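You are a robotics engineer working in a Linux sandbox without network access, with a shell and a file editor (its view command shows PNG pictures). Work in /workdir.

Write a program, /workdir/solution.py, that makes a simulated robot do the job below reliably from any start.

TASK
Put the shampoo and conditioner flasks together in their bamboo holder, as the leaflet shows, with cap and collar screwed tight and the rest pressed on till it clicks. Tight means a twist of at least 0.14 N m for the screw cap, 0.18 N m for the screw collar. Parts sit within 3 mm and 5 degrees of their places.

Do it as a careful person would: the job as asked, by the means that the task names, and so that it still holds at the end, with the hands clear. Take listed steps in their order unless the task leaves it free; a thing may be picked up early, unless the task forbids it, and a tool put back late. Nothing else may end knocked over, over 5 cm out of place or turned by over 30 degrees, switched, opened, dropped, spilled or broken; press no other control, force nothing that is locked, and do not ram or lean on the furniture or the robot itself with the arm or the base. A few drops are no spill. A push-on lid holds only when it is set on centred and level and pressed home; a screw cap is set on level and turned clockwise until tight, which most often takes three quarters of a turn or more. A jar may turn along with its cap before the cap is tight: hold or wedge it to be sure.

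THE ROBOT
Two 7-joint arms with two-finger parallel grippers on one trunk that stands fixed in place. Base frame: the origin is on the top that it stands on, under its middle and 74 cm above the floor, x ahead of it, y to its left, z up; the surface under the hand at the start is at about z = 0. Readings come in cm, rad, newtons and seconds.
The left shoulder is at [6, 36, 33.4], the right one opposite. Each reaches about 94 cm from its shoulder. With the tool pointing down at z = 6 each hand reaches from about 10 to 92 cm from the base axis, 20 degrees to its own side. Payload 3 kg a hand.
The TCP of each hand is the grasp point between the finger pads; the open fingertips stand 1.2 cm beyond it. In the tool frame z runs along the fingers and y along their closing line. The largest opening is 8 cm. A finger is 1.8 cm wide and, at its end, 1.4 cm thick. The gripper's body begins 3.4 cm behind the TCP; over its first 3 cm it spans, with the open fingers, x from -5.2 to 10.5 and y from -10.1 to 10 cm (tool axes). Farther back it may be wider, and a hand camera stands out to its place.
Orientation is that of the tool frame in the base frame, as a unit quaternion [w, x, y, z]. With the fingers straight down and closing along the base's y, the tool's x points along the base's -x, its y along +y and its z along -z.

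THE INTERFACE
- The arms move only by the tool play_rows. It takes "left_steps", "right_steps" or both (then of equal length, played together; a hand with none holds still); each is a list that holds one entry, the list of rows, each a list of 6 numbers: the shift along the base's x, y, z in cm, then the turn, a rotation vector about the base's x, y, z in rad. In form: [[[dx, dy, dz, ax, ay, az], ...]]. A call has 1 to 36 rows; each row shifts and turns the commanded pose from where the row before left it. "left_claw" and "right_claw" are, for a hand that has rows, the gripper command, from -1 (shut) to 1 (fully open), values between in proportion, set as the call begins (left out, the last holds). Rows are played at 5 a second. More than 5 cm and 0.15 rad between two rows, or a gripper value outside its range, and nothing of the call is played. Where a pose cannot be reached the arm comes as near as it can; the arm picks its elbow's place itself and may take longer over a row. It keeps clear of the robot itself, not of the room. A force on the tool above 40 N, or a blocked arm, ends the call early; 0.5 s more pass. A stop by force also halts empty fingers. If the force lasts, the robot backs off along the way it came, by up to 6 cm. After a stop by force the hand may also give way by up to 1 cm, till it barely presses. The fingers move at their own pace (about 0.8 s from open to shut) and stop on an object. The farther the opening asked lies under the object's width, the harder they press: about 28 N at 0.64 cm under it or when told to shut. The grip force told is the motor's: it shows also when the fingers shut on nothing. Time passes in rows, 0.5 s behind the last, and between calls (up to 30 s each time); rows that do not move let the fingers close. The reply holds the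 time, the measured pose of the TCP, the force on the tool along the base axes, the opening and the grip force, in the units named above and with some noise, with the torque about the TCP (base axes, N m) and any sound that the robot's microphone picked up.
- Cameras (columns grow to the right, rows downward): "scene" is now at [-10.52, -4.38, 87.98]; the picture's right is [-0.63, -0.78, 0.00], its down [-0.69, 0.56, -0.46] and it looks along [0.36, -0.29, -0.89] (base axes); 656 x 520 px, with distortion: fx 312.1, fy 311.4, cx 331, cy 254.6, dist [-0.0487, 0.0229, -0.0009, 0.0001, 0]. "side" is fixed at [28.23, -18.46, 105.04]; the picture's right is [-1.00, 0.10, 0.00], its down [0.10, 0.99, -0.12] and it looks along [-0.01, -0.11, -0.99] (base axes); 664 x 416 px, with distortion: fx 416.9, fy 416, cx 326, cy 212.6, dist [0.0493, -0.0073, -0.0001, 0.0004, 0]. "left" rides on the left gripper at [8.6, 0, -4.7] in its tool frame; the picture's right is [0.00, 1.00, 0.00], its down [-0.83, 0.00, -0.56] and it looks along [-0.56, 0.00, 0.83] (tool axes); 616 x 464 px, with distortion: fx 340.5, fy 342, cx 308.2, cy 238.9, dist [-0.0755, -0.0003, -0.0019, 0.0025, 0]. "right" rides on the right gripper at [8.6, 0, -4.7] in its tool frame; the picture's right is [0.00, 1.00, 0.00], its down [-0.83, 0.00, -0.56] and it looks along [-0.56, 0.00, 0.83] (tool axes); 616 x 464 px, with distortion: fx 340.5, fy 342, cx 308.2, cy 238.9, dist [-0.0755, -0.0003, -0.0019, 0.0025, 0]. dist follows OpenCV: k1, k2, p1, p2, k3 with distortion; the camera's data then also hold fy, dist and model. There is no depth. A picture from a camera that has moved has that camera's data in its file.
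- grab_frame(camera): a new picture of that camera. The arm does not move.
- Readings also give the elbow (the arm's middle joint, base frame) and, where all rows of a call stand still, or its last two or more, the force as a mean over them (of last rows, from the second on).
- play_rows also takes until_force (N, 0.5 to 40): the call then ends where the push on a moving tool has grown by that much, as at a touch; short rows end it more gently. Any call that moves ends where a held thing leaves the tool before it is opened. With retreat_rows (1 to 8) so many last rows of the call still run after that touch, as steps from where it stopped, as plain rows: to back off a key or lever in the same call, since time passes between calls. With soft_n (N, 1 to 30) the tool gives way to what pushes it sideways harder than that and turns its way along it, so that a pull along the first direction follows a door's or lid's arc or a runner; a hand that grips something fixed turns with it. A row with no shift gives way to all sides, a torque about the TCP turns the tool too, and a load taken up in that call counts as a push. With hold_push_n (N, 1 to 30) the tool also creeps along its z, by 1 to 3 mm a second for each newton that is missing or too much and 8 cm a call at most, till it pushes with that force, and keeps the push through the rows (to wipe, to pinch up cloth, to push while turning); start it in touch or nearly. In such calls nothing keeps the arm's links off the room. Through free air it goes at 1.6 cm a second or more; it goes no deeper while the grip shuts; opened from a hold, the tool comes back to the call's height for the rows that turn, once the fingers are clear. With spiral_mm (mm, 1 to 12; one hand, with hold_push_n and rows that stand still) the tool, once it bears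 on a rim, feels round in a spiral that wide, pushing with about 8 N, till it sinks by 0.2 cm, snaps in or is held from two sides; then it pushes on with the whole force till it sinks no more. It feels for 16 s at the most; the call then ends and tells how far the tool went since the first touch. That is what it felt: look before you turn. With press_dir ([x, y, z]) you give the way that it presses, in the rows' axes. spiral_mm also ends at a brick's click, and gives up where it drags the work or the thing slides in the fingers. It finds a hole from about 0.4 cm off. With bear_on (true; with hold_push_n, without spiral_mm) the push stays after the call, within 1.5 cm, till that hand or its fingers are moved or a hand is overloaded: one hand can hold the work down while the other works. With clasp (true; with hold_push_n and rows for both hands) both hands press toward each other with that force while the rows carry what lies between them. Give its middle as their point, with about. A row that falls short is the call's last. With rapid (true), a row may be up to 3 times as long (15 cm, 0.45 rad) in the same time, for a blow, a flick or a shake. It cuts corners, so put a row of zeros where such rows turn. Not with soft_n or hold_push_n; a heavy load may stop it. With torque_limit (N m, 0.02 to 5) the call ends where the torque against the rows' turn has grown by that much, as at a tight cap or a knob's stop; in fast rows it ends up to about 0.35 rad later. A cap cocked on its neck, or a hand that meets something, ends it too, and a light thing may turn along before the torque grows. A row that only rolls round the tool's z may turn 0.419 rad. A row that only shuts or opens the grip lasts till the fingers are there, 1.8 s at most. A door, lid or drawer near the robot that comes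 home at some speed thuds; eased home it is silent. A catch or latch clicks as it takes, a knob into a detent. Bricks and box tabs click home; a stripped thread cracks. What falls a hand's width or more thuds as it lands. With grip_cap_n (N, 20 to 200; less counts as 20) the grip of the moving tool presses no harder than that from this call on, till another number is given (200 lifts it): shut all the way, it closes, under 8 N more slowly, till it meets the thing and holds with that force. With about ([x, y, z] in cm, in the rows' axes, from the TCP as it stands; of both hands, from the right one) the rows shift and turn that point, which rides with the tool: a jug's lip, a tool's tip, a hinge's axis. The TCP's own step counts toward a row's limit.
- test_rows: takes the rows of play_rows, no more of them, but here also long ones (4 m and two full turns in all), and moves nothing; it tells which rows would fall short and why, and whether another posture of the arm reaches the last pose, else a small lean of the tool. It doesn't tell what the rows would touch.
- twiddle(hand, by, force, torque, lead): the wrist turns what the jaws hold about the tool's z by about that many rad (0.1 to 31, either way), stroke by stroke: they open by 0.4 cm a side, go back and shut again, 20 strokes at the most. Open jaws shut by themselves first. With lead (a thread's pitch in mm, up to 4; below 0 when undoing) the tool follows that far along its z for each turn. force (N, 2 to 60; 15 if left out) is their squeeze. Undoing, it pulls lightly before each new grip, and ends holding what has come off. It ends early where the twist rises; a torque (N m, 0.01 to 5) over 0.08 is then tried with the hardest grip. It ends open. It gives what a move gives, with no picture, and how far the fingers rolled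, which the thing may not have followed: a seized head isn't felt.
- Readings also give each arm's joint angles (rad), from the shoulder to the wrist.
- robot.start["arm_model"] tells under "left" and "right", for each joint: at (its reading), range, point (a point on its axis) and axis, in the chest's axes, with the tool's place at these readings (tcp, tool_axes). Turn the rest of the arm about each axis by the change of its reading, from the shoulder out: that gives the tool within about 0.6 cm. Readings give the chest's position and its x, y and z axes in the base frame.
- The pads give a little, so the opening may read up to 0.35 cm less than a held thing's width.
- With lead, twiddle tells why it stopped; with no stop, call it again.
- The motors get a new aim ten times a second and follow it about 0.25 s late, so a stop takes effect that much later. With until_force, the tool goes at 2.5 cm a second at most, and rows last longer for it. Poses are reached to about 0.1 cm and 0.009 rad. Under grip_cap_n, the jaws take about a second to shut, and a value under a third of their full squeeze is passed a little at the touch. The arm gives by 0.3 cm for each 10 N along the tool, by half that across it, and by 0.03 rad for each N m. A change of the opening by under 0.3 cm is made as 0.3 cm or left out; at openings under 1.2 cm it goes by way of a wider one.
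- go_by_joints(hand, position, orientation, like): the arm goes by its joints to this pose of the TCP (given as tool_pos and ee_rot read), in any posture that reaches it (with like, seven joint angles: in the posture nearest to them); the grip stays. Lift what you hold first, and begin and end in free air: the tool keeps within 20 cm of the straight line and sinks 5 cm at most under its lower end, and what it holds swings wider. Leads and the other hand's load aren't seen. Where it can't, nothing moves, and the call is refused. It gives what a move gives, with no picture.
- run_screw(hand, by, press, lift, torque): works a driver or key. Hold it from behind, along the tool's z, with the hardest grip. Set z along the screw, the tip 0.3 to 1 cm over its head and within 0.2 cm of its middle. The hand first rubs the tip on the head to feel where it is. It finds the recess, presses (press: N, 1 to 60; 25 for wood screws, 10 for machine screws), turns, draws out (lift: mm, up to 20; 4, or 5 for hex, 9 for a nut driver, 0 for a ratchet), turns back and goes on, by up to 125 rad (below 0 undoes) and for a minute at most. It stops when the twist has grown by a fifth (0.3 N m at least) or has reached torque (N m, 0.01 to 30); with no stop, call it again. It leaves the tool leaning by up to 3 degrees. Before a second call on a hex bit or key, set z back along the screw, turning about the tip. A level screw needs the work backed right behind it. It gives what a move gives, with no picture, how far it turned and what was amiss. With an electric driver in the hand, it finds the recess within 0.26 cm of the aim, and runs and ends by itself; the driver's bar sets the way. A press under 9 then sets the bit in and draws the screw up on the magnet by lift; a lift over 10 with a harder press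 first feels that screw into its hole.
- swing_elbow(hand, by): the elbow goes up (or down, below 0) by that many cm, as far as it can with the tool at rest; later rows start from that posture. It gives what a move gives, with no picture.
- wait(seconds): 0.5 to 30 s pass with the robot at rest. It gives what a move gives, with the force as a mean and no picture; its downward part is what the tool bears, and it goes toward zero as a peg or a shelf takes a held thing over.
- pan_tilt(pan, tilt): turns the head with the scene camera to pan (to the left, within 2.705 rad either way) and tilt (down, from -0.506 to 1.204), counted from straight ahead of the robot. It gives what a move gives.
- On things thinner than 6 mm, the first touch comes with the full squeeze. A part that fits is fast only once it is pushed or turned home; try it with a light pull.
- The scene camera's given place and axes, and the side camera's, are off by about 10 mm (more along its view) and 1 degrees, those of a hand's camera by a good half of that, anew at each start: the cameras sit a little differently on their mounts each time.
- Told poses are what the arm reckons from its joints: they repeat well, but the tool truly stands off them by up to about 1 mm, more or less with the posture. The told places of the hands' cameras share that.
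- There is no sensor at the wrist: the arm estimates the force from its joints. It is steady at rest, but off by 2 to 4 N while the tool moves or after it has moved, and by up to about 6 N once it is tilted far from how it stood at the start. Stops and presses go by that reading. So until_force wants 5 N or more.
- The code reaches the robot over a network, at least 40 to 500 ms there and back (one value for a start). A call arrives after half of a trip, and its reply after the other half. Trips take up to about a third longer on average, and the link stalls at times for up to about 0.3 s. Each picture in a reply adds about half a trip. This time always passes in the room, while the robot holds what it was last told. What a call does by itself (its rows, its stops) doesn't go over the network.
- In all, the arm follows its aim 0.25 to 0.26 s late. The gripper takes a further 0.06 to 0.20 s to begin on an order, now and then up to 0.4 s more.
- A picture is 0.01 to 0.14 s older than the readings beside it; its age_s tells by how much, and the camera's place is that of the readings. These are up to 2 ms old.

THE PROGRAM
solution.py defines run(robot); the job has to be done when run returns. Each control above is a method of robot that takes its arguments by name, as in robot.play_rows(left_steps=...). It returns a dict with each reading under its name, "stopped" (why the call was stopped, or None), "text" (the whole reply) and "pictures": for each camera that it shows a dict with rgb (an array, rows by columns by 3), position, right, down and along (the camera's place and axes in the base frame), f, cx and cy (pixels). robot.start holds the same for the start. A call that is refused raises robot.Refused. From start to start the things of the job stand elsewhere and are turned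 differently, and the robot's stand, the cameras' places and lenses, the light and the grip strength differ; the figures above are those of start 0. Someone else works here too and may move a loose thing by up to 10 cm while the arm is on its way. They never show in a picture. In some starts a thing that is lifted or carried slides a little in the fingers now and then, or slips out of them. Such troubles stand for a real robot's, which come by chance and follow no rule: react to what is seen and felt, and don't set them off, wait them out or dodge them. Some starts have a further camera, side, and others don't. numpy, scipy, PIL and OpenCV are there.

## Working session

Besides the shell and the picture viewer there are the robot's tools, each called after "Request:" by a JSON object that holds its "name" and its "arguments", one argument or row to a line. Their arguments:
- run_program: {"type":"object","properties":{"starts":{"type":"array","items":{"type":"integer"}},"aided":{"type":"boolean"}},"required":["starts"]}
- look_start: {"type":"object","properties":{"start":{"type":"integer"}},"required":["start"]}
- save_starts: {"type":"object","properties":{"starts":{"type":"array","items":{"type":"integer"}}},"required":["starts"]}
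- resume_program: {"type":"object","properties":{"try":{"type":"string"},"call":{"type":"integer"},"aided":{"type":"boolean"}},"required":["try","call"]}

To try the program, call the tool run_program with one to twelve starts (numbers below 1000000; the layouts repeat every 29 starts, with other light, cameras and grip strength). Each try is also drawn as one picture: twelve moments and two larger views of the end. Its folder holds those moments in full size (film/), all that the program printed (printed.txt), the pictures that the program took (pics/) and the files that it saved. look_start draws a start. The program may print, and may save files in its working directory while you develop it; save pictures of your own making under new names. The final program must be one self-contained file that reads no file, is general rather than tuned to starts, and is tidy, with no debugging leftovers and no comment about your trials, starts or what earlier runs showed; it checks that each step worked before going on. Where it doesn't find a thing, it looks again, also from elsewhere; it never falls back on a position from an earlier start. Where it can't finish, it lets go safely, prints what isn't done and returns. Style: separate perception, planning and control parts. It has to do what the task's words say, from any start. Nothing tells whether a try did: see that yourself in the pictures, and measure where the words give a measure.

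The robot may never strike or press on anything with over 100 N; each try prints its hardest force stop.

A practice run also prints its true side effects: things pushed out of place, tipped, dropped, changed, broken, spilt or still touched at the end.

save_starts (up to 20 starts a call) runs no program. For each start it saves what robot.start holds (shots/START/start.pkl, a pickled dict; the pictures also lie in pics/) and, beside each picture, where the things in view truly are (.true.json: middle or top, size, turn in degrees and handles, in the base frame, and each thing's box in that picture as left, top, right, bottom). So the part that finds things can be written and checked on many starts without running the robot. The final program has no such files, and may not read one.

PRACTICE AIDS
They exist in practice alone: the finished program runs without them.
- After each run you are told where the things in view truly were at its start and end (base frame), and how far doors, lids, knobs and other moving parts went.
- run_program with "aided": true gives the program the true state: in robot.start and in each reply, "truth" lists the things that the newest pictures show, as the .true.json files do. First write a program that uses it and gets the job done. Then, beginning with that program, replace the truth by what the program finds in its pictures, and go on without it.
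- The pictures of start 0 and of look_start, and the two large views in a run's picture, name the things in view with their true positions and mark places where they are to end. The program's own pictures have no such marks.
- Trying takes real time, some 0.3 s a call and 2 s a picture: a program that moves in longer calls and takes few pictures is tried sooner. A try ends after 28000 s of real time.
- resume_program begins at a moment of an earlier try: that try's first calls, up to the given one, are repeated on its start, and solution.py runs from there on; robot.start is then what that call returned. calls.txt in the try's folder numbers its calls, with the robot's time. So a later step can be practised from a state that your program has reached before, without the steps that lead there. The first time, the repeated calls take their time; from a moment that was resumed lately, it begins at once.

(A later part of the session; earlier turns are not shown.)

```bash
cd /workdir; cat dev/k_model.py dev/k_view.py
```

```text
# --------------------------------------------------------------------------
# Perception: how the things look
# --------------------------------------------------------------------------

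GRAIN = 0.35        # size of a model's patches
ANGLES = np.arange(48) * PI / 24

Patches = namedtuple("Patches", "points normals colours areas")
Edges = namedtuple("Edges", "points spans normals colours sharp")   # normals, colours: of the left and right patch


def joined(records):
    return type(records[0])(*map(np.concatenate, zip(*records)))


def selected(record, index):
    return type(record)(*(field[index] for field in record))


def mesh(rings, colours, grain=GRAIN, paint=None):
    """Patches and edges of the surface between closed rings of points, with one colour from each ring to the next."""
    rows, tints = [], []
    for low, high, colour in zip(rings, rings[1:], colours):
        count = math.ceil(np.linalg.norm(high - low, axis=1).max() / grain)
        rows += [low + (high - low) * k / count for k in range(count)]
        tints += [colour] * count
    grid = np.array(rows + [rings[-1]])
    onward = np.roll(grid, -1, 1)
    normals = np.cross(onward[1:] - grid[:-1], grid[1:] - onward[:-1]) / 2
    points = (grid[1:] + grid[:-1] + onward[1:] + onward[:-1]) / 4
    colours = np.repeat(tints, grid.shape[1]).reshape(points.shape[:2])
    painted = colours if paint is None else paint(points, colours)
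    areas, normals = np.linalg.norm(normals, axis=-1), unit(normals)

    def edges(start, end, sides, tinted):
        sharp = ((sides(normals)[..., 0, :] * sides(normals)[..., 1, :]).sum(-1) < 0.87) | (tinted & (np.ptp(sides(painted), axis=2) > 0))
        return Edges(((start + end) / 2).reshape(-1, 3), (end - start).reshape(-1, 3), sides(normals).reshape(-1, 2, 3),
                     sides(painted).reshape(-1, 2), sharp.ravel())

    round_about = edges(grid[1:-1], onward[1:-1], lambda a: np.stack([a[1:], a[:-1]], 2), paint is None)
    upward = edges(grid[:-1], grid[1:], lambda a: np.stack([np.roll(a, 1, 1), a], 2), True)
    return Patches(points.reshape(-1, 3), normals.reshape(-1, 3), painted.ravel(), areas.ravel()), joined([round_about, upward])


def oblong(length, width, z, count, middle=(0, 0)):
    """A ring of points round a rectangle, with count of them on each side."""
    corners = np.array([(1, -1), (1, 1), (-1, 1), (-1, -1), (1, -1)]) * [length / 2, width / 2] + middle
    flat = np.vstack([np.linspace(a, b, count, endpoint=False) for a, b in zip(corners, corners[1:])])
    return np.c_[flat, np.full(len(flat), z)]


def within_oval(points, a, b, power=OVAL_POWER):
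    return np.abs(points[..., 0] / np.maximum(a, 1e-3)) ** power + np.abs(points[..., 1] / np.maximum(b, 1e-3)) ** power < 1


class Model:
    """A thing's surface. meets(rays, margin) tells which rays, each a row of points, pass through it."""

    def __init__(self, meshes, meets, keep=lambda points: np.ones(len(points), bool)):
        self.meets, self.edges = meets, joined([edges for _, edges in meshes])
        patches = joined([selected(meshes[0][0], keep(meshes[0][0].points))] + [patches for patches, _ in meshes[1:]])
        marks = (np.arange(500) + np.random.default_rng(0).random(500)) / 500 * patches.areas.sum()
        self.patches = selected(patches, np.random.default_rng(0).permutation(np.searchsorted(np.cumsum(patches.areas), marks)))
        self.colours = np.argsort(-np.bincount(self.patches.colours))[:len(set(self.patches.colours))]
        self.middle = (patches.points.min(0) + patches.points.max(0)) / 2
        self.radius = np.linalg.norm(patches.points - self.middle, axis=1).max() + GRAIN

    def hides(self, T, eye, points, margin):
        """Which points the thing, at pose T and grown by a margin, hides from the eye."""
        eye, points = apply(inverse(T), eye), apply(inverse(T), points)
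        rays = unit(eye - points)
        nearest = ((self.middle - points) * rays).sum(1)
        half = np.sqrt(np.maximum(0, (self.radius + margin) ** 2 + nearest ** 2 - ((self.middle - points) ** 2).sum(1)))
        first, last = np.maximum(0.08, nearest - half), np.minimum(nearest + half, np.linalg.norm(eye - points, axis=1))
        hidden = last > first
        if hidden.any():
            steps = first[hidden, None] + (last - first)[hidden, None] * np.linspace(0, 1, 28) ** 1.5
            hidden[hidden] = self.meets(points[hidden, None] + steps[..., None] * rays[hidden, None], margin)
        return hidden


def part_model(shape):
    top, foot, (z, a, b) = shape.top_bore, shape.foot_bore, shape.rings[:, :3].T
    below = [(foot[2], *foot[:2]), (0, *foot[:2])] if foot else [(0, 0, 0)]
    above = [(z[-1], *top[:2]), (z[-1] - top[2], *top[:2])] if top else [(z[-1], 0, 0)]
    profile = below + list(shape.rings[:, :3]) + above
    colours = [shape.rings[0, 3]] * len(below) + list(shape.rings[:, 3]) + [shape.rings[-1, 3]] * len(above)

    def label(points, colours):
        return np.where(np.abs(points[..., 1]) < shape.label_gap, WHITE, colours)

    def meets(rays, margin):
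        height, power = rays[..., 2], 2 if shape.round else OVAL_POWER
        inside = within_oval(rays, np.interp(height, z, a) + margin, np.interp(height, z, b) + margin, power)
        level, hollow = (height > -margin) & (height < z[-1] + margin), np.zeros_like(inside)
        for bore, depth in ((top, z[-1] - height), (foot, height)):
            if bore:
                hollow |= (depth < bore[2] - margin) & within_oval(rays, bore[0] - margin, bore[1] - margin, power)
        return (level & inside & ~hollow).any(1) | ((level & hollow).any(1) & (level & ~inside).any(1))

    rings = [ring_points(*ring, ANGLES) for ring in profile]
    return Model([mesh(rings, np.array(colours, int), paint=label if shape.label_gap else None)], meets)


def holder_model():
    length, width, height = HOLDER_SIZE
    meshes = [mesh([oblong(length * k, width * k, z, 24) for k, z in ((0, 0), (1, 0), (1, height), (0, height))], [BAMBOO] * 3, 0.7)]
    pockets = [np.array(step.seat) for step in STEPS if step.base == HOLDER]
    for (x, y, floor), colour in zip(pockets, (TEAL, PURPLE)):
        rings = ((height, 3.6, 2.35), (height, 3.45, 2.2), (height - 0.2, 3.25, 2.0), (floor, 3.25, 2.0), (floor, 0, 0))
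        meshes.append(mesh([ring_points(*ring, ANGLES) + (x, y, 0) for ring in rings], [BAMBOO] * 4, 0.7))
        rings = [oblong(*size, height, 10, (x, -3.35)) for size in ((7.4, 1.5), (7.2, 1.3), (0, 0))]
        meshes.append(mesh(rings, [BAMBOO, colour], 0.7))

    def in_pocket(points, margin):
        return np.any([within_oval(points - pocket, 3.35 - margin, 2.1 - margin) & (points[..., 2] > pocket[2] + margin)
                       for pocket in pockets], 0)

    def meets(rays, margin):
        return ((np.abs(rays - [0, 0, height / 2]) < HOLDER_SIZE / 2 + margin).all(-1) & ~in_pocket(rays, margin)).any(1)

    def bare(points):
        labelled = (np.abs(np.abs(points[:, 0]) - pockets[1][0]) < 3.7) & (np.abs(points[:, 1] + 3.35) < 0.75)
        return (points[:, 2] > 0) & ~in_pocket(points, -0.25) & ~labelled

    return Model(meshes, meets, bare)


def leaflet_model():
    width, height = LEAFLET_SIZE
    face = LEAFLET_SHEET @ pose([0, 0, height / 2], turn([PI / 2, 0, 0]))
    rings = [apply(face, oblong(width * k, height * k, z, 30)) for k, z in ((0, -0.01), (1, 0), (0, 0.01))]
    ridge = apply(LEAFLET_SHEET, [0, 0, height])

    def meets(rays, margin):
        spread = (ridge[1] - LEAFLET_SHEET[1, 3]) * (1 - rays[..., 2] / ridge[2])
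        return ((np.abs(rays[..., 0]) < width / 2 + margin) & (np.abs(rays[..., 1] - ridge[1]) < spread + margin)).any(1)

    return Model([mesh(rings, [WHITE, WHITE], 2.0)], meets)


MODELS = {HOLDER: holder_model(), LEAFLET: leaflet_model(), **{name: part_model(shape) for name, shape in SHAPES.items()}}
LEAFLET_HULL = np.vstack([MODELS[LEAFLET].patches.points, oblong(LEAFLET_SIZE[0], 26, 0, 8, (0, 3.5))])


# --------------------------------------------------------------------------
# Perception: one picture
# --------------------------------------------------------------------------

DARK = 12           # pixel values under this are mostly grain
WOOD_TONE = np.array([0.33, -0.28, 0.5])     # log ratios of red and blue to green, and log brightness
COLOUR_ODDS = np.array([     # log odds of each colour against wood, as a polynomial in a pixel's tone
    (9.2, -50.7, -26.7, -0.2, -13.4, 2.3, 0.5, 32.8, -6.5, 6),
    (4, -99.4, -72.2, -0.3, 28.5, -18, -1.1, 42, -12.2, 0.1),
    (0.7, -6.2, 35.7, -2.1, 44.5, 10.7, -0.4, 20.6, 7.5, -6.3),
    (-3.3, -35.2, 4.3, -2.2, 66.3, 21.8, 0.1, 1.1, -3, -23.2),
    (-3.4, -81.4, -69.7, -4.2, 24.1, 8.9, 2.1, 53.6, -26.6, -18.9),
    (-1.7, -71.7, -70.3, 2.3, -0.4, -32.1, 1.6, -9.9, -6.1, 0.9)], np.float32)
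COARSE = 4          # pixels to a cell of the robot's depth map
FINGER_PIECES = [((-0.95, 0.95), (0, 1.65), (-0.9, 1.15), 0.0), ((-1.0, 1.0), (0.7, 1.75), (-4.5, -0.5), -0.5)]    # x, y, z, slant
PAD_EDGES = np.array([[(0.88, 0.25, 0.96), (0.88, 0.8, 0.96)], [(0.88, 0.93, 0.75), (0.88, 0.93, -0.4)],
                      [(-0.88, 0.8, -0.53), (-0.88, 0.2, -0.53)]])

Outline = namedtuple("Outline", "points pixels normals lengths colours")    # colours: left and right; -1 is the background


def relative_change(change, level):
    """A change of colour against the colour there, with hue counting more than brightness."""
    brighter = (change * unit(level)).sum(-1, keepdims=True) * unit(level)
    return (3 * change - 2 * brighter) / np.linalg.norm(level, axis=-1, keepdims=True)


class View:
    """A picture, with where its camera stood and what the robot hides in it."""

    def __init__(self, camera, picture, joints, tool, opening, mount=np.eye(4)):
        self.camera, self.tool, self.opening = camera, tool, opening
        self.lens = np.array([[picture["f"], 0, picture["cx"]], [0, picture.get("fy", picture["f"]), picture["cy"]], [0, 0, 1]])
        self.distortion = np.array(picture.get("dist", np.zeros(5)), float)
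        axes = turn(rotvec_of(np.c_[picture["right"], picture["down"], picture["along"]]))
        self.told = pose(picture["position"] if tool is None else tool[:3, 3] + axes @ CAMERA_AXES.T @ CAMERA_PLACE, axes)
        self.image = cv2.GaussianBlur(picture["rgb"].astype(np.float32), (0, 0), 0.7)
        self.size = np.array(self.image.shape[1::-1])
        logs = np.log(self.image + DARK / 2)
        self.tones = np.dstack([logs[..., 0] - logs[..., 1], logs[..., 2] - logs[..., 1], logs.mean(-1) - 4])
        self.odds, self.lit, self.things = None, None, {}
        self.set_mount(mount)
        self.robot_depth = self.depth_of_robot(joints)[:self.size[1], :self.size[0]]
        self.robot_mask = np.isfinite(self.robot_depth)

    def set_mount(self, mount):
        self.frame = self.told @ mount
        self.eye, self.fingers = self.frame[:3, 3], np.zeros(self.size[::-1], np.uint8)
        for side in () if self.tool is None else (-1, 1):
            for *sides, slant in FINGER_PIECES:
                x, y, z = np.array(np.meshgrid(*sides)).reshape(3, -1)
                self.fill(self.fingers, apply(self.tool, np.c_[x, side * (self.opening / 2 + y + slant * (z - z.max())), z]))

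    def depth_of_robot(self, joints):
        cells = np.stack(np.meshgrid(*(np.arange(COARSE // 2, n + COARSE // 2, COARSE) for n in self.size)), -1)
        rays = self.rays(cells)
        depth = np.full(len(rays), np.inf)
        for hand in HANDS:
            frames = link_frames(hand, joints[hand])
            spheres = np.c_[arm_spheres(frames)[0], ARM_SPHERES[:, 4]]
            gripper = np.c_[placed_spheres(frames[0, 8], tool_spheres(WIDEST)), tool_spheres(WIDEST)[:, 3]]
            for *centre, radius in spheres[~FOREARM] if hand == self.camera else np.vstack([spheres, gripper]):
                along = rays @ (centre - self.eye)
                chord = radius ** 2 + along ** 2 - ((centre - self.eye) ** 2).sum()
                hit = (chord > 0) & (along > 0)
                depth[hit] = np.minimum(depth[hit], along[hit] - np.sqrt(chord[hit]))
        for solid in CAMERA_MAST[:-1] + ARM_FEET:
            along, going = np.zeros(len(rays)), np.arange(len(rays))
            for _ in range(24):
                gap = solid.distance(self.eye + along[going, None] * rays[going])
                along[going] += gap
                depth[going[gap < 0.1]] = np.minimum(depth, along)[going[gap < 0.1]]
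                going = going[(gap >= 0.1) & (along[going] < 150)]
        return cv2.resize(depth.reshape(cells.shape[:2]), None, fx=COARSE, fy=COARSE, interpolation=cv2.INTER_NEAREST)

    def cast(self):
        """How far the table's wood is off its usual tone, or None if too little of it is seen in good light."""
        points = np.array([(x, y, 0.0) for x in range(8, 56) for y in range(-44, 45)])
        tones = self.lookup(self.tones, self.project(points[self.shows(points)])) - WOOD_TONE
        tones = tones[(np.hypot(tones[:, 0], tones[:, 1]) < 0.22) & (np.abs(tones[:, 2]) < 0.7)]
        return np.median(tones, 0) * [1, 1, 0] if len(tones) > 300 else None

    def classify(self, cast):
        """Works out for each pixel the chance of each colour, and how deep in shade it is."""
        u, v, light = np.moveaxis(self.tones - cast.astype(np.float32), -1, 0)
        terms = np.dstack([np.ones_like(u), u, v, light, u * u, v * v, light * light, u * v, u * light, v * light])
        logs = np.dstack([terms @ COLOUR_ODDS.T, np.zeros_like(u)])
        odds = np.exp(logs - logs.max(-1, keepdims=True))
        self.lit = np.clip((light + 1.7) / 0.5, 0, 1)
        self.odds = np.dstack([odds * (self.lit / odds.sum(-1))[..., None], np.clip((1.2 - light) / 2.2, 0, 1)])
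        self.odds[..., [YELLOW, BAMBOO]] += 0.6 * self.odds[..., [BAMBOO, YELLOW]]

    def fill(self, mask, points):
        cv2.fillConvexPoly(mask, cv2.convexHull(self.project(points).round().astype(np.int32)), 1)

    def project(self, points):
        """Pixels of points; those behind or far beside the camera land outside the picture."""
        local = (points - self.eye) @ self.frame[:3, :3]
        x, y = (local[..., i] / np.maximum(local[..., 2], np.hypot(local[..., 0], local[..., 1]) / 1.8 + 1e-6) for i in (0, 1))
        k1, k2, p1, p2, k3 = self.distortion
        r = x * x + y * y
        radial = 1 + r * (k1 + r * (k2 + r * k3))
        u, v = x * radial + 2 * p1 * x * y + p2 * (r + 2 * x * x), y * radial + 2 * p2 * x * y + p1 * (r + 2 * y * y)
        return np.stack([u, v], -1) * np.diag(self.lens)[:2] + self.lens[:2, 2]

    def rays(self, pixels):
        flat = cv2.undistortPoints(np.array(pixels, float).reshape(-1, 1, 2), self.lens, self.distortion)[:, 0]
        return unit(np.c_[flat, np.ones(len(flat))]) @ self.frame[:3, :3].T

    def lookup(self, layer, pixels, *channel):
        u, v = (np.clip(pixels[..., i].round().astype(int), 0, self.size[i] - 1) for i in (0, 1))
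        return layer[(v, u, *channel)]

    def shows(self, points, things={}, margin=0.1):
        """Which points lie in the picture and are not hidden by the robot or by things (name: pose)."""
        pixels = self.project(points)
        shown = ((pixels > 3) & (pixels < self.size - 4)).all(1) & (self.lookup(self.fingers, pixels) == 0)
        shown &= self.lookup(self.robot_depth, pixels) > np.linalg.norm(points - self.eye, axis=1) - 2
        for name, T in things.items():
            shown[shown] = ~MODELS[name].hides(T, self.eye, points[shown], margin)
        return shown

    def coverage(self, points):
        """How surely a small part at each of these points would have been noticed."""
        return (self.scale(points) > 6) * np.mean([self.shows(points + 1.5 * yawed(k * PI / 2)[0], self.things) for k in range(4)], 0) ** 2

    def level_points(self, pixels, height):
        """Where the rays through pixels meet a level plane; far off for those that don't."""
        rays = self.rays(pixels)
        return self.eye + rays * np.abs(self.eye[2] - height) / np.maximum(rays[:, 2:] * np.sign(height - self.eye[2]), 0.01)

    def scale(self, point):
        """Pixels to a cm at a point."""
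        return self.lens[0, 0] / np.linalg.norm(point - self.eye, axis=-1)

    def outline(self, group, others):
        """The visible pieces of the contours and creases of some things, with others standing about."""
        things = {**others, **group}
        return joined([self.contours(name, T, {other: X for other, X in things.items() if other != name})
                       for name, T in group.items()])

    def contours(self, name, T, others):
        model = MODELS[name]
        sight = unit(apply(inverse(T), self.eye) - model.edges.points)
        facing = np.einsum("nsi,ni->ns", model.edges.normals, sight) > 0
        wanted = (facing[:, 0] != facing[:, 1]) | (facing[:, 0] & model.edges.sharp)
        edges, colours = selected(model.edges, wanted), np.where(facing, model.edges.colours, -1)[wanted]
        outline = self.pieces(apply(T, edges.points), edges.spans @ T[:3, :3].T, colours)
        shown = self.shows(outline.points, others) & (outline.lengths > 0.3)
        shown[shown] = ~model.hides(T, self.eye, outline.points[shown], -0.03)
        return selected(outline, shown)

    def pad_outline(self):
        ends = np.concatenate([(PAD_EDGES + [0, self.opening / 2, 0]) * [1, side, 1] for side in (-1, 1)])
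        marks = apply(self.tool, np.linspace(ends[:, 0], ends[:, 1], 7))
        points, spans = (marks[1:] + marks[:-1]).reshape(-1, 3) / 2, np.diff(marks, axis=0).reshape(-1, 3)
        return self.pieces(points, spans, np.tile(np.repeat([(SHADE, -1), (-1, SHADE)], len(PAD_EDGES), 0), (6, 1)))

    def pieces(self, points, spans, colours):
        along = self.project(points + spans / 2) - self.project(points - spans / 2)
        return Outline(points, self.project(points), unit(along[:, ::-1] * [-1, 1]), np.linalg.norm(along, axis=1), colours)

    def evidence(self, outline, reach):
        """For each piece of an outline and each step across it, how much the picture there looks like that edge."""
        steps = np.arange(-reach - 2, reach + 3)
        pixels = outline.pixels[:, None] + steps[:, None] * outline.normals[:, None]
        sideways = (outline.normals[:, ::-1] * [1, -1] * np.minimum(outline.lengths / 3, 2)[:, None])[:, None]
        rgb = np.mean([cv2.remap(self.image, (pixels + k * sideways).astype(np.float32), None, cv2.INTER_LINEAR,
                                 borderMode=cv2.BORDER_REPLICATE) for k in (-1, 0, 1)], 0)
        change, level = rgb[:, 3:-1] - rgb[:, 1:-3], cv2.blur(rgb, (9, 1), borderType=cv2.BORDER_REPLICATE)[:, 2:-2] + DARK
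        contrast = np.linalg.norm(relative_change(change, level), axis=-1)
        likeness = contrast / (contrast + 0.25)
        own = np.where(outline.colours < 0, outline.colours[:, ::-1], outline.colours)
        left, right = self.lookup(self.odds, pixels[:, :-4], own[:, :1]), self.lookup(self.odds, pixels[:, 4:], own[:, 1:])
        open_left, open_right = (outline.colours < 0).T[..., None]
        match = np.where(open_left, right - left / 2, np.where(open_right, left - right / 2, (left + right) / 2))
        return contrast, (likeness * (0.25 + 0.75 * np.maximum(match, 0))).astype(np.float32)

    def ridges(self):
        """The edges that the picture itself shows: their pixels, normals and weights."""
        level = cv2.blur(self.image, (7, 7)) + DARK
        dx, dy = (relative_change(cv2.Sobel(self.image, -1, *order) / 4, level) for order in ((1, 0), (0, 1)))
        xx, yy, xy = (dx * dx).sum(-1), (dy * dy).sum(-1), (dx * dy).sum(-1)
        contrast = np.sqrt((xx + yy + np.hypot(xx - yy, 2 * xy)) / 2)
        rows, columns = np.nonzero(contrast > 0.08 + 3 / level.mean(-1))
        angles = np.arctan2(2 * xy[rows, columns], (xx - yy)[rows, columns]) / 2
        pixels, normals = np.c_[columns, rows], np.c_[np.cos(angles), np.sin(angles)]
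        before, here, after = (map_coordinates(contrast, (pixels + k * normals).T[::-1], order=1) for k in (-1, 0, 1))
        pixels = pixels + normals * ((after - before) / (2 * np.maximum(2 * here - before - after, 1e-6)))[:, None]
        crest = (here > before) & (here >= after)
        return pixels[crest], normals[crest], (here ** 2 / (here ** 2 + 0.06))[crest]

    def agreement(self, outline, width):
        """How much of the picture's edges an outline accounts for, and how surely each of its pieces is there."""
        pixels, normals, weights = self.ridges
        near = ((pixels > outline.pixels.min(0) - 4) & (pixels < outline.pixels.max(0) + 4)).all(1)
        pairs = KDTree(pixels[near]).sparse_distance_matrix(KDTree(outline.pixels), outline.lengths.max() / 2 + 3, output_type="ndarray")
        ridge, piece = pairs["i"], pairs["j"]
        across = ((pixels[near][ridge] - outline.pixels[piece]) * outline.normals[piece]).sum(1)
        hits = np.exp(-across ** 2 / (2 * width ** 2)) * (normals[near][ridge] * outline.normals[piece]).sum(1) ** 8
        hits *= pairs["v"] ** 2 - across ** 2 < (outline.lengths[piece] / 2 + 0.7) ** 2
        accounted, found = np.zeros(near.sum()), np.zeros(len(outline.pixels))
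        np.maximum.at(accounted, ridge, hits)
        np.maximum.at(found, piece, hits)
        return accounted @ weights[near], found

    def slopes(self, outline, pivot):
        """How far each piece moves across itself, in pixels, for a shift and for a turn about the pivot."""
        gradient = np.stack([((self.project(outline.points + step) - outline.pixels) * outline.normals).sum(1)
                             for step in np.eye(3) / 100], 1) * 100
        return np.c_[gradient, np.cross(outline.points - pivot, gradient)]
```

```bash
cd /workdir; cat dev/k_fit.py dev/k_see.py dev/k_eyes.py
```

```text
# --------------------------------------------------------------------------
# Perception: laying outlines on the edges in a picture. Parameters are counted
# in deviations from what was expected; a freedom is the twist for each of them.
# --------------------------------------------------------------------------

Trace = namedtuple("Trace", "slopes weights contrast likeness")
MountFit = namedtuple("MountFit", "mount poses doubt agreement")    # agreement: the share of each picture's outline that fits

MOUNT_DOUBT = np.array([0.6] * 3 + [0.015] * 3)
ARM_DOUBT = 0.04
MOUNT_TRIES = 7


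def on_table(shift, spin):
    return np.diag([shift, shift, 0, 0, 0, spin])[[0, 1, 5]]


def twisted(twist, pivot=np.zeros(3)):
    """The motion that shifts by twist[:3] and turns by twist[3:] about the pivot."""
    return pose(pivot + twist[:3], turn(twist[3:])) @ pose(-pivot)


def traced(view, outline, reach, pivot):
    return Trace(view.slopes(outline, pivot), outline.lengths / 12, *view.evidence(outline, reach))


def best_guess(trace, x):
    """The parameters, among many tried, under which the most pieces lie on edges; x is where the trace was taken."""
    random, reach, best, spread = np.random.default_rng(0), trace.likeness.shape[1] // 2, x, 1.2
    rows = np.arange(len(trace.weights))
    for width in (reach / 8, reach / 12, 0):
        table = cv2.GaussianBlur(trace.likeness, (0, 1), max(width, 0.8), borderType=cv2.BORDER_REPLICATE)
        table = np.c_[table, table.mean(1)] * trace.weights[:, None]
        tried = best + random.normal(0, spread, (400, len(x))) * (np.arange(400) > 0)[:, None]
        columns = np.round((tried - x) @ trace.slopes.T).astype(int) + reach
        columns[(columns < 0) | (columns > 2 * reach)] = -1
        best, spread = tried[(8 * table[rows, columns].sum(1) - (tried ** 2).sum(1) / 2).argmax()], spread / 2.5
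    return best


def settled(trace, x, start):
    """Least squares from start on, with each piece drawn to the likeliest edge near it."""
    reach, rows = trace.likeness.shape[1] // 2, np.arange(len(trace.weights))
    before, here, after = trace.contrast[:, :-2], trace.contrast[:, 1:-1], trace.contrast[:, 2:]
    peaks = np.arange(1 - reach, reach) + np.clip((after - before) / (2 * np.maximum(2 * here - before - after, 1e-6)), -1, 1)
    strength = np.where((here >= before) & (here >= after), trace.likeness[:, 1:-1], 0) ** 2
    for width in (2.0, 1.5, 1.0, 1.0):
        misses = peaks - (trace.slopes @ (start - x))[:, None]
        chances = strength * np.exp(-misses ** 2 / (2 * width ** 2))
        chosen = chances.argmax(1)
        weights = 4 * trace.weights * chances[rows, chosen] / (chances.sum(1) + 0.05) * np.sqrt(strength[rows, chosen])
        information = (trace.slopes.T * weights) @ trace.slopes + np.eye(len(x))
        start = start + np.linalg.solve(information, trace.slopes.T @ (weights * misses[rows, chosen]) - start)
    return start, information


def fitted(view, group, others, pivot, freedom, searches=2):
    """The motion that lays the outline of some things (name: pose) on the picture, and what doubt of it is left."""
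    x, information = np.zeros(len(freedom)), np.eye(len(freedom))
    stray = view.scale(pivot) * np.abs(freedom[:, :3]).max()
    for stage in range(searches + 2):
        motion = twisted(x @ freedom, pivot)
        outline = view.outline({name: motion @ T for name, T in group.items()}, others)
        if not len(outline.points):
            break
        reach = int(np.clip(2.5 * stray / (stage + 1), 7, 36)) if stage < searches else 5
        trace = traced(view, outline, reach, apply(motion, pivot))
        trace = trace._replace(slopes=trace.slopes @ freedom.T)
        x, information = settled(trace, x, best_guess(trace, x) if stage < searches else x)
    return twisted(x @ freedom, pivot), np.sqrt(np.diag(np.linalg.inv(information)))


def best_mount(views, poses):
    """The best of several fits of a camera's mount, begun from different guesses."""
    random, best = np.random.default_rng(0), mount_fit(views, poses, np.zeros(6))
    for attempt in range(MOUNT_TRIES):
        guess = pose_gap(np.eye(4), best.mount) / MOUNT_DOUBT if attempt % 2 == 0 else np.zeros(6)
        fit = mount_fit(views, poses, guess + random.normal(0, 0.8 if attempt % 2 else 0.3, 6))
        best = max(best, fit, key=lambda fit: fit.agreement.sum())
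    for view in views:
        view.set_mount(best.mount)
    return best


def mount_fit(views, poses, guess):
    """The camera's place on its mount and the things' poses that fit several pictures."""
    freedom, pivots = on_table(0.7, 0.1), {name: middle_of(name, T) for name, T in poses.items()}
    columns = {key: slice(6 + 3 * i, 9 + 3 * i) for i, key in enumerate([*poses, *views])}
    x = np.r_[guess, np.zeros(3 * len(columns))]
    for stage, reach in enumerate((24, 14, 8, 5, 5, 5)):
        mount, traces, pulls = twisted(x[:6] * MOUNT_DOUBT), [], []
        now = {name: twisted(x[columns[name]] @ freedom, pivots[name]) @ T for name, T in poses.items()}
        for view in views:
            view.set_mount(mount)
            things = {name: shifted(T, x[columns[view]] * ARM_DOUBT) for name, T in now.items()}
            outlines = {name: view.outline({name: T}, things) for name, T in things.items()}
            for name, outline in {**outlines, **({None: view.pad_outline()} if stage else {})}.items():
                if len(outline.points) < 8:
                    continue
                trace = traced(view, outline, reach, view.eye)
                shift, slopes = trace.slopes[:, :3], np.zeros((len(outline.points), len(x)))
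                slopes[:, :6] = -(trace.slopes.reshape(-1, 3) @ view.frame[:3, :3]).reshape(-1, 6) * MOUNT_DOUBT
                own = shift * 0.2
                if name:
                    slopes[:, columns[name]] = view.slopes(outline, middle_of(name, things[name])) @ freedom.T
                    slopes[:, columns[view]] = shift * ARM_DOUBT
                    own = np.c_[slopes[:, columns[name]], 0.7 * shift @ unit(pivots[name] - view.eye)]
                traces.append(trace._replace(slopes=slopes))
                if stage < 3:
                    alone, zero = trace._replace(slopes=own / (1 + stage / 2)), np.zeros(own.shape[1])
                    pulls.append(alone.slopes @ settled(alone, zero, best_guess(alone, zero))[0])
        trace = joined(traces)
        if pulls:
            x = x + agreed_step(trace, np.concatenate(pulls), x)
        else:
            x, information = settled(trace, x, x)
    outlines = [joined([view.outline(now, {}), view.pad_outline()]) for view in views]
    agreement = [np.average(view.agreement(outline, 1.0)[1], weights=outline.lengths) for view, outline in zip(views, outlines)]
    return MountFit(mount, now, np.sqrt(np.diag(np.linalg.inv(information))[:6]), np.array(agreement))


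def agreed_step(trace, pulls, x):
    """The change of the parameters that moves most pieces as far as they are pulled."""
    step = np.zeros(len(x))
    for width in (10, 5, 3, 2):
        trust = trace.weights / (1 + ((trace.slopes @ step - pulls) / width) ** 2) ** 2
        step = np.linalg.solve((trace.slopes.T * trust) @ trace.slopes + np.eye(len(x)), trace.slopes.T @ (trust * pulls) - x)
    return step


# --------------------------------------------------------------------------
# Perception: finding a thing in a picture
# --------------------------------------------------------------------------

WORK_AREA = np.array([(-15, -80), (90, 80)])

# seen: the share of the thing that is in view; fill: the share of that which has its colours;
# merit: about 1.5 where its colours and edges are all there, and under 0.5 for a chance match
Match = namedtuple("Match", "pose seen fill merit")


def unexplained(view, things):
    """The colour odds of a picture, without what the robot and the known things account for."""
    odds = view.odds * (view.fingers == 0)[..., None]
    odds[view.robot_mask, WHITE] = 0
    for name, T in things.items():
        model = MODELS[name]
        for colour in range(WOOD) if name == LEAFLET else model.colours:
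            points = LEAFLET_HULL if name == LEAFLET else model.patches.points[model.patches.colours == colour]
            mask, points = np.zeros(view.size[::-1], np.uint8), apply(T, points)
            view.fill(mask, points)
            grown = cv2.dilate(mask, np.ones((2 * min(12, int(0.6 * view.scale(points.mean(0)))) + 3,) * 2, np.uint8)) > 0
            for channel in (YELLOW, BAMBOO) if colour in (YELLOW, BAMBOO) else (colour,):
                odds[grown, channel] = 0
    return odds


def printed(view, odds):
    """Odds in which only paper with fine print counts as white."""
    light = view.tones[..., 2]
    busy = cv2.blur(np.minimum(np.abs(light - cv2.GaussianBlur(light, (0, 0), 2.5)), 0.12), (17, 17))
    odds = odds.copy()
    odds[..., WHITE] = np.clip((busy - 0.025) / 0.02, 0, 1) * (cv2.blur(odds[..., WOOD], (9, 9)) < 0.4)
    odds[view.robot_mask, WHITE] = 0.3
    return odds


def matched(view, name, T, others, odds=None):
    """How well a picture bears out that a thing is at a pose."""
    model, odds = MODELS[name], view.odds if odds is None else odds
    points, colours, scale = apply(T, model.patches.points), model.patches.colours, view.scale(apply(T, model.middle))
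    area = np.maximum(0, (unit(view.eye - points) * (model.patches.normals @ T[:3, :3].T)).sum(1))
    area[area > 0] *= ~model.hides(T, view.eye, points[area > 0], -0.03)
    pixels = view.project(points)
    seen = area * view.shows(points, others) * view.lookup(view.lit, pixels)
    shares = np.bincount(colours, seen)
    outline = view.outline({name: T}, others) if shares.max() > 2 else None
    if outline is None or (outline.colours < 0).sum() < 4:
        return Match(T, 0, 0, 0)
    fills = np.bincount(colours, seen * view.lookup(odds, pixels, colours)) / np.maximum(shares, 1e-6)
    fill = min(1, np.average(fills, weights=np.sqrt(shares) * (shares > 2)))
    rim = selected(outline, (outline.colours < 0).any(1))
    sharpness = min(1, 0.3 + 1.5 * np.average(view.evidence(rim, 1)[1].max(1), weights=rim.lengths))
    beyond = rim.pixels + rim.normals * np.where(rim.colours[:, :1] < 0, -1, 1) * (2.5 + 0.25 * scale)
    hull = cv2.convexHull(pixels.astype(np.float32))
    outside = rim.lengths * [cv2.pointPolygonTest(hull, (float(u), float(v)), False) < 0 for u, v in beyond]
    spill = min(1, view.lookup(odds, beyond, rim.colours.max(1)) @ outside / max(1, outside.sum()))
    accounted, found = view.agreement(outline, 0.6 + 0.025 * scale)
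    edges = (accounted - 0.3 * outline.lengths @ (1 - found)) / (2 * PI * model.radius * scale)
    return Match(T, seen.sum() / area.sum(), fill, fill * sharpness * (1 - 0.8 * spill) + edges)


def resting_poses(name):
    """For each way in which a thing can rest at the origin, its poses turned this way and that."""
    if name not in SHAPES:
        return [[pose(rotation=yawed(k * PI / 12)) for k in range(24)]]
    shape = SHAPES[name]
    turns = [range(24) if 0 < rest.tilt < PI else range(1 if shape.round else 12) for rest in shape.rests]
    return [[pose(rotation=yawed(k * PI / 12)) @ rest.pose for k in ks] for rest, ks in zip(shape.rests, turns)]


def key_colour(name):
    return MODELS[name].colours[-1 if name in (SHAMPOO, CONDITIONER) else 0]


def seeds(view, name, odds):
    """Pixels in the middle of patches of a thing's colour that are not too broad for it."""
    model = MODELS[name]
    mask = (cv2.GaussianBlur(odds[..., key_colour(name)], (0, 0), 1.0) > 0.5).astype(np.uint8)
    depth = cv2.distanceTransform(mask, cv2.DIST_L2, 3)
    rows, columns = np.nonzero((depth > 1.3) & (depth == cv2.dilate(depth, np.ones((7, 7), np.uint8))))
    pixels, found = np.c_[columns, rows][np.argsort(-depth[rows, columns])], []
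    for pixel, point in zip(pixels, view.level_points(pixels, min(model.middle[2], view.eye[2] / 2)) if len(pixels) else ()):
        size, breadth = model.radius * view.scale(point), depth[pixel[1], pixel[0]]
        if (WORK_AREA[0] < point[:2]).all() and (point[:2] < WORK_AREA[1]).all() and 0.04 * size < breadth < 1.1 * size:
            if all(np.linalg.norm(pixel - other) > 0.7 * size for other in found):
                found.append(pixel)
    return found[:12]


def guess_at(view, name, odds, seed, rest):
    """The place near a pixel where a thing in a resting pose matches the colours best: (score, pose)."""
    model = MODELS[name]
    patches = selected(model.patches, slice(200))
    anchor = apply(rest, patches.points[patches.colours == key_colour(name)].mean(0))
    place = view.level_points([seed], anchor[2])[0]
    points = apply(rest, patches.points) + place - anchor
    area = (unit(view.eye - points) * (patches.normals @ rest[:3, :3].T)).sum(1)
    pixels, front, size = view.project(points), area > 0.15, model.radius * view.scale(place)
    if front.sum() < 10:
        return 0, rest
    weights = area[front] / np.sqrt(np.bincount(patches.colours[front], area[front]))[patches.colours[front]]
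    hull = cv2.convexHull(pixels.astype(np.float32))[:, 0]
    lengths = np.r_[0, np.cumsum(np.linalg.norm(np.roll(hull, -1, 0) - hull, axis=1))]
    halo = np.c_[[np.interp(np.arange(24) / 24, lengths / lengths[-1], np.r_[hull[:, i], hull[0, i]]) for i in (0, 1)]].T
    halo += unit(halo - halo.mean(0)) * (2 + 0.18 * size)
    shifts = np.stack(np.meshgrid(*[np.linspace(-0.75, 0.75, 11)] * 2), -1).reshape(-1, 2) * size
    scores = view.lookup(odds, pixels[front] + shifts[:, None], patches.colours[front]) @ weights / weights.sum()
    scores -= 0.7 * view.lookup(odds, halo + shifts[:, None], model.colours[0]).mean(1)
    return scores.max(), shifted(rest, view.level_points([seed + shifts[scores.argmax()]], anchor[2])[0] - anchor)


def rivals(view, name, odds, seed):
    """The likeliest poses of a thing near a pixel, some for each way in which it can rest: (score, pose)."""
    found = []
    for poses in resting_poses(name):
        ranked, kept = sorted((guess_at(view, name, odds, seed, rest) for rest in poses), key=lambda guess: -guess[0]), []
        for score, T in ranked:
            if score > ranked[0][0] - 0.15 and all(np.linalg.norm(pose_gap(T, other)[3:]) > 0.4 for _, other in kept):
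                kept.append((score, T))
        found += kept[:4]
    return sorted(found, key=lambda guess: -guess[0])


def detections(view, name, others, riders={}):
    """Poses at which a picture may show a thing at rest on the table, the best first. riders: what sits on it, and where."""
    odds, found = unexplained(view, others), []
    odds = printed(view, odds) if name == LEAFLET else odds
    places = sorted((rivals(view, name, odds, seed) for seed in seeds(view, name, odds)), key=lambda guesses: -guesses[0][0])
    for guesses in places[:4]:
        for tried, (score, T) in enumerate(guesses):
            if score < max(0.3, guesses[0][0] - 0.3) or (tried == 4 and max(match.merit for match in found[-4:]) < 0.3):
                break
            about = {**others, **{rider: T @ X for rider, X in riders.items()}}
            T = fitted(view, {name: T}, about, middle_of(name, T), on_table(0.15 + MODELS[name].radius / 10, 0.15))[0] @ T
            found.append(matched(view, name, T, about, odds))
    return sorted(found, key=lambda match: -match.merit)


# --------------------------------------------------------------------------
# Perception: keeping what is known of the things up to date
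# --------------------------------------------------------------------------

FOUND = 0.95        # least merit of a thing that is newly found
PRESENT = 0.6       # least merit of one that is where it was expected
GLIMPSED = 0.3      # and of one that is known to be there, but is seen badly
MOVED = 1.5         # a thing this far off its place has been moved


class Eyes:
    def __init__(self, world):
        self.world, self.mounts, self.casts, self.first_views = world, {}, {}, {}
        self.vouched = set()    # things that were missed in one picture, and then found at the same place

    def view(self, camera, picture, joints, tool, opening):
        view = View(camera, picture, joints, tool, opening, self.mounts.get(camera, np.eye(4)))
        casts = self.casts.setdefault(camera, [])
        casts += [cast for cast in [view.cast()] if cast is not None]
        view.classify(np.median(casts, 0) if casts else np.zeros(3))
        view.things = self.standing()
        return view

    def standing(self, *without):
        """The poses of the things whose places are known."""
        gone = [*self.world.lost, *without]
        gone += [part for name in gone for part in self.world.carried_by(name)]
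        return {name: T for name, T in self.world.poses.items() if name not in gone}

    def riders(self, name):
        return {part: inverse(self.world.poses[name]) @ self.world.poses[part] for part in self.world.carried_by(name)}

    def error(self, view, T):
        """How far off a place may be that is read from this picture."""
        distance = np.linalg.norm(T[:3, 3] - view.eye)
        return 0.05 + 0.005 * distance if view.camera in self.mounts else 0.4 + 0.018 * distance

    def calibrate(self, views):
        """Finds how a hand's camera sits on its mount from pictures of the holder; tells whether that worked."""
        things = {name: self.world.poses[name] for name in [HOLDER] + self.world.carried_by(HOLDER)}
        fit = best_mount(views, things) if len(views) > 2 else None
        if fit is None or fit.doubt.max() > 1 / 6 or np.median(fit.agreement) < 0.9 - 0.06 * len(views):
            return False
        self.mounts[views[0].camera] = fit.mount
        self.world.put(HOLDER, fit.poses[HOLDER], 0.15)
        for view in views:
            self.review(view)
        return True

    def forget(self, name):
        """Notes that a thing has been felt not to be at its place."""
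        self.vouched.discard(name)
        self.world.lose(name)

    # ---- things on the table

    def search(self, view, name):
        """The best match of a thing anywhere on the table, if it is good enough."""
        least, seen = (0.7 * FOUND, 0.5) if name == LEAFLET else (FOUND, 0.5 if name == HOLDER else 0.7)
        found = detections(view, name, self.standing(name), self.riders(name))
        return next((match for match in found if match.merit > least and match.seen > seen), None)

    def discover(self, view, names):
        """Looks for things whose places are not known, the big ones first; lists those that it finds."""
        found = []
        for name in sorted(names, key=lambda name: -MODELS[name].radius):
            match = self.search(view, name)
            if match is not None:
                if name in self.world.lost and apart(name, match.pose, self.world.poses[name]) < MOVED:
                    self.vouched.add(name)
                self.world.put(name, match.pose, self.error(view, match.pose))
                self.world.unsure.add(name)
                self.first_views[name] = view
                found.append(name)
                self.drop_lookalikes()
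        view.things = self.standing()
        return found

    def drop_lookalikes(self):
        """Gives up finds that lie behind things found since: it was these that were seen."""
        for name in self.world.unsure & set(SHAPES):
            if matched(self.first_views[name], name, self.world.poses[name], self.standing(name)).seen < 0.45:
                self.world.lose(name)

    def tracked(self, view, name, T, freedom, pivot=None):
        """The match of a thing near a pose. The parts that sit on it speak for it, too."""
        group = {name: T, **{part: T @ X for part, X in self.riders(name).items()}}
        others = self.standing(name)
        motion = fitted(view, group, others, middle_of(name, T) if pivot is None else pivot, freedom)[0]
        things = {**others, **{part: motion @ X for part, X in group.items()}}
        matches = {part: matched(view, part, things[part], {other: X for other, X in things.items() if other != part})
                   for part in group}
        telling = [match for part, match in matches.items() if part == name or match.seen > 0.3]
        return max(telling, key=lambda match: (max(match.merit, PRESENT), match.seen))._replace(pose=things[name])

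    def check(self, view, name, wanted, strict):
        """Looks whether a thing is still at its place; one that is wanted is measured afresh."""
        T, doubt = self.world.poses[name], self.world.doubts[name]
        if not wanted and not view.shows(apply(T, MODELS[name].patches.points[:40]), self.standing(name)).mean() > 0.4:
            return True
        slack = math.hypot(doubt, self.error(view, T)) + (0.3 if wanted else 0.1)
        match = self.tracked(view, name, T, on_table(slack, min(0.15, slack / MODELS[name].radius)))
        plain = match.seen > 0.7 and view.scale(T[:3, 3]) > 6
        if plain and name in self.world.unsure and unit(view.eye - T[:3, 3]) @ unit(self.first_views[name].eye - T[:3, 3]) < 0.95:
            self.world.unsure.remove(name)
            strict = strict or match.merit < PRESENT
        absent = match.merit < PRESENT and (strict or (plain and match.fill < 0.2))
        closer = self.error(view, T) < 0.8 * doubt and match.seen > 0.7
        rival = self.search(view, name) if absent or strict or (closer and match.merit < 1.5 * FOUND) else None
        if rival is not None and rival.merit > match.merit + 0.15:
            self.vouched.discard(name)
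            self.world.put(name, rival.pose, self.error(view, rival.pose))
            return apart(name, rival.pose, T) < MOVED + 2 * doubt
        if absent and name not in self.vouched:
            self.world.lose(name)
            return False
        if match.merit > PRESENT and (wanted or closer):
            self.world.put(name, match.pose, self.error(view, T))
        return True

    def refine_leaflet(self, view):
        T, doubt = self.world.poses[LEAFLET], self.world.doubts[LEAFLET]
        if doubt > 0.6 and view.camera in self.mounts:
            motion, left = fitted(view, {LEAFLET: T}, self.standing(LEAFLET), T[:3, 3], on_table(doubt, doubt / 80))
            outline = view.outline({LEAFLET: motion @ T}, self.standing(LEAFLET))
            if left.max() < 0.25 and np.average(view.agreement(outline, 1.2)[1], weights=outline.lengths) > 0.5:
                self.world.put(LEAFLET, motion @ T, 0.5)
                self.world.unsure.discard(LEAFLET)

    def review(self, view, subject=None, held=None, strict=False):
        """Checks the things against a picture and measures the subject; lists those that are not where they were.
        With strict, the subject counts as gone unless the picture shows it."""
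        names = [HOLDER] + [step.name for step in self.world.loose() if step.name != held]
        wanted = HOLDER if subject in self.world.bases else subject
        moved = [name for name in sorted(names, key=lambda name: -MODELS[name].radius) if name in self.standing()
                 and not self.check(view, name, name == wanted, strict and name == wanted)]
        if subject in self.world.bases and HOLDER not in self.world.lost:
            self.measure_flask(view, subject)
        self.refine_leaflet(view)
        self.discover(view, [name for name in self.world.missing(held) if name not in moved])
        return moved

    # ---- things in the hand and on their seats

    def measure_flask(self, view, name):
        """Measures a flask that stands in the holder, where it has a little play."""
        seat = nearest_likeness(SHAPES[name], self.world.seat(step_of(name)), self.world.poses[name])
        match = self.tracked(view, name, seat, np.diag([0.15, 0.15, 0.04, 0.01, 0.01, 0.02]), seat[:3, 3])
        if match.merit > GLIMPSED:
            self.world.put(name, match.pose)

    def locate_held(self, view, name):
        """The pose of the part in the fingers, between which it may have slid or turned; None if it is not made out."""
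        T, (x, y, z) = self.world.poses[name], view.tool[:3, :3].T
        twist = 0.1 * abs(T[:3, 0] @ y) + 0.01
        freedom = np.array([[*0.3 * x, 0, 0, 0], [*0.05 * y, 0, 0, 0], [*0.3 * z, 0, 0, 0],
                            [0, 0, 0, *0.1 * y], [0, 0, 0, *0.015 * np.cross(y, T[:3, 2])], [0, 0, 0, *twist * T[:3, 2]]])
        match = self.tracked(view, name, T, freedom, view.tool[:3, 3])
        return match.pose if match.merit > GLIMPSED else None

    def rise_on_seat(self, view, step):
        """How far a part stands above its place on its base; None if the picture does not show it there."""
        world, name = self.world, step.name
        del world.bases[name]
        self.check(view, HOLDER, True, False)
        if step.base != HOLDER:
            self.measure_flask(view, step.base)
        world.fix(step)
        seat, play = world.seat(step), 0.15 if step.base == HOLDER else 0.06
        match = self.tracked(view, name, seat, np.diag([play, play, 0.6, 0.012, 0.012, 0.03]))
        return (middle_of(name, match.pose) - middle_of(name, seat))[2] if match.merit > PRESENT else None
```

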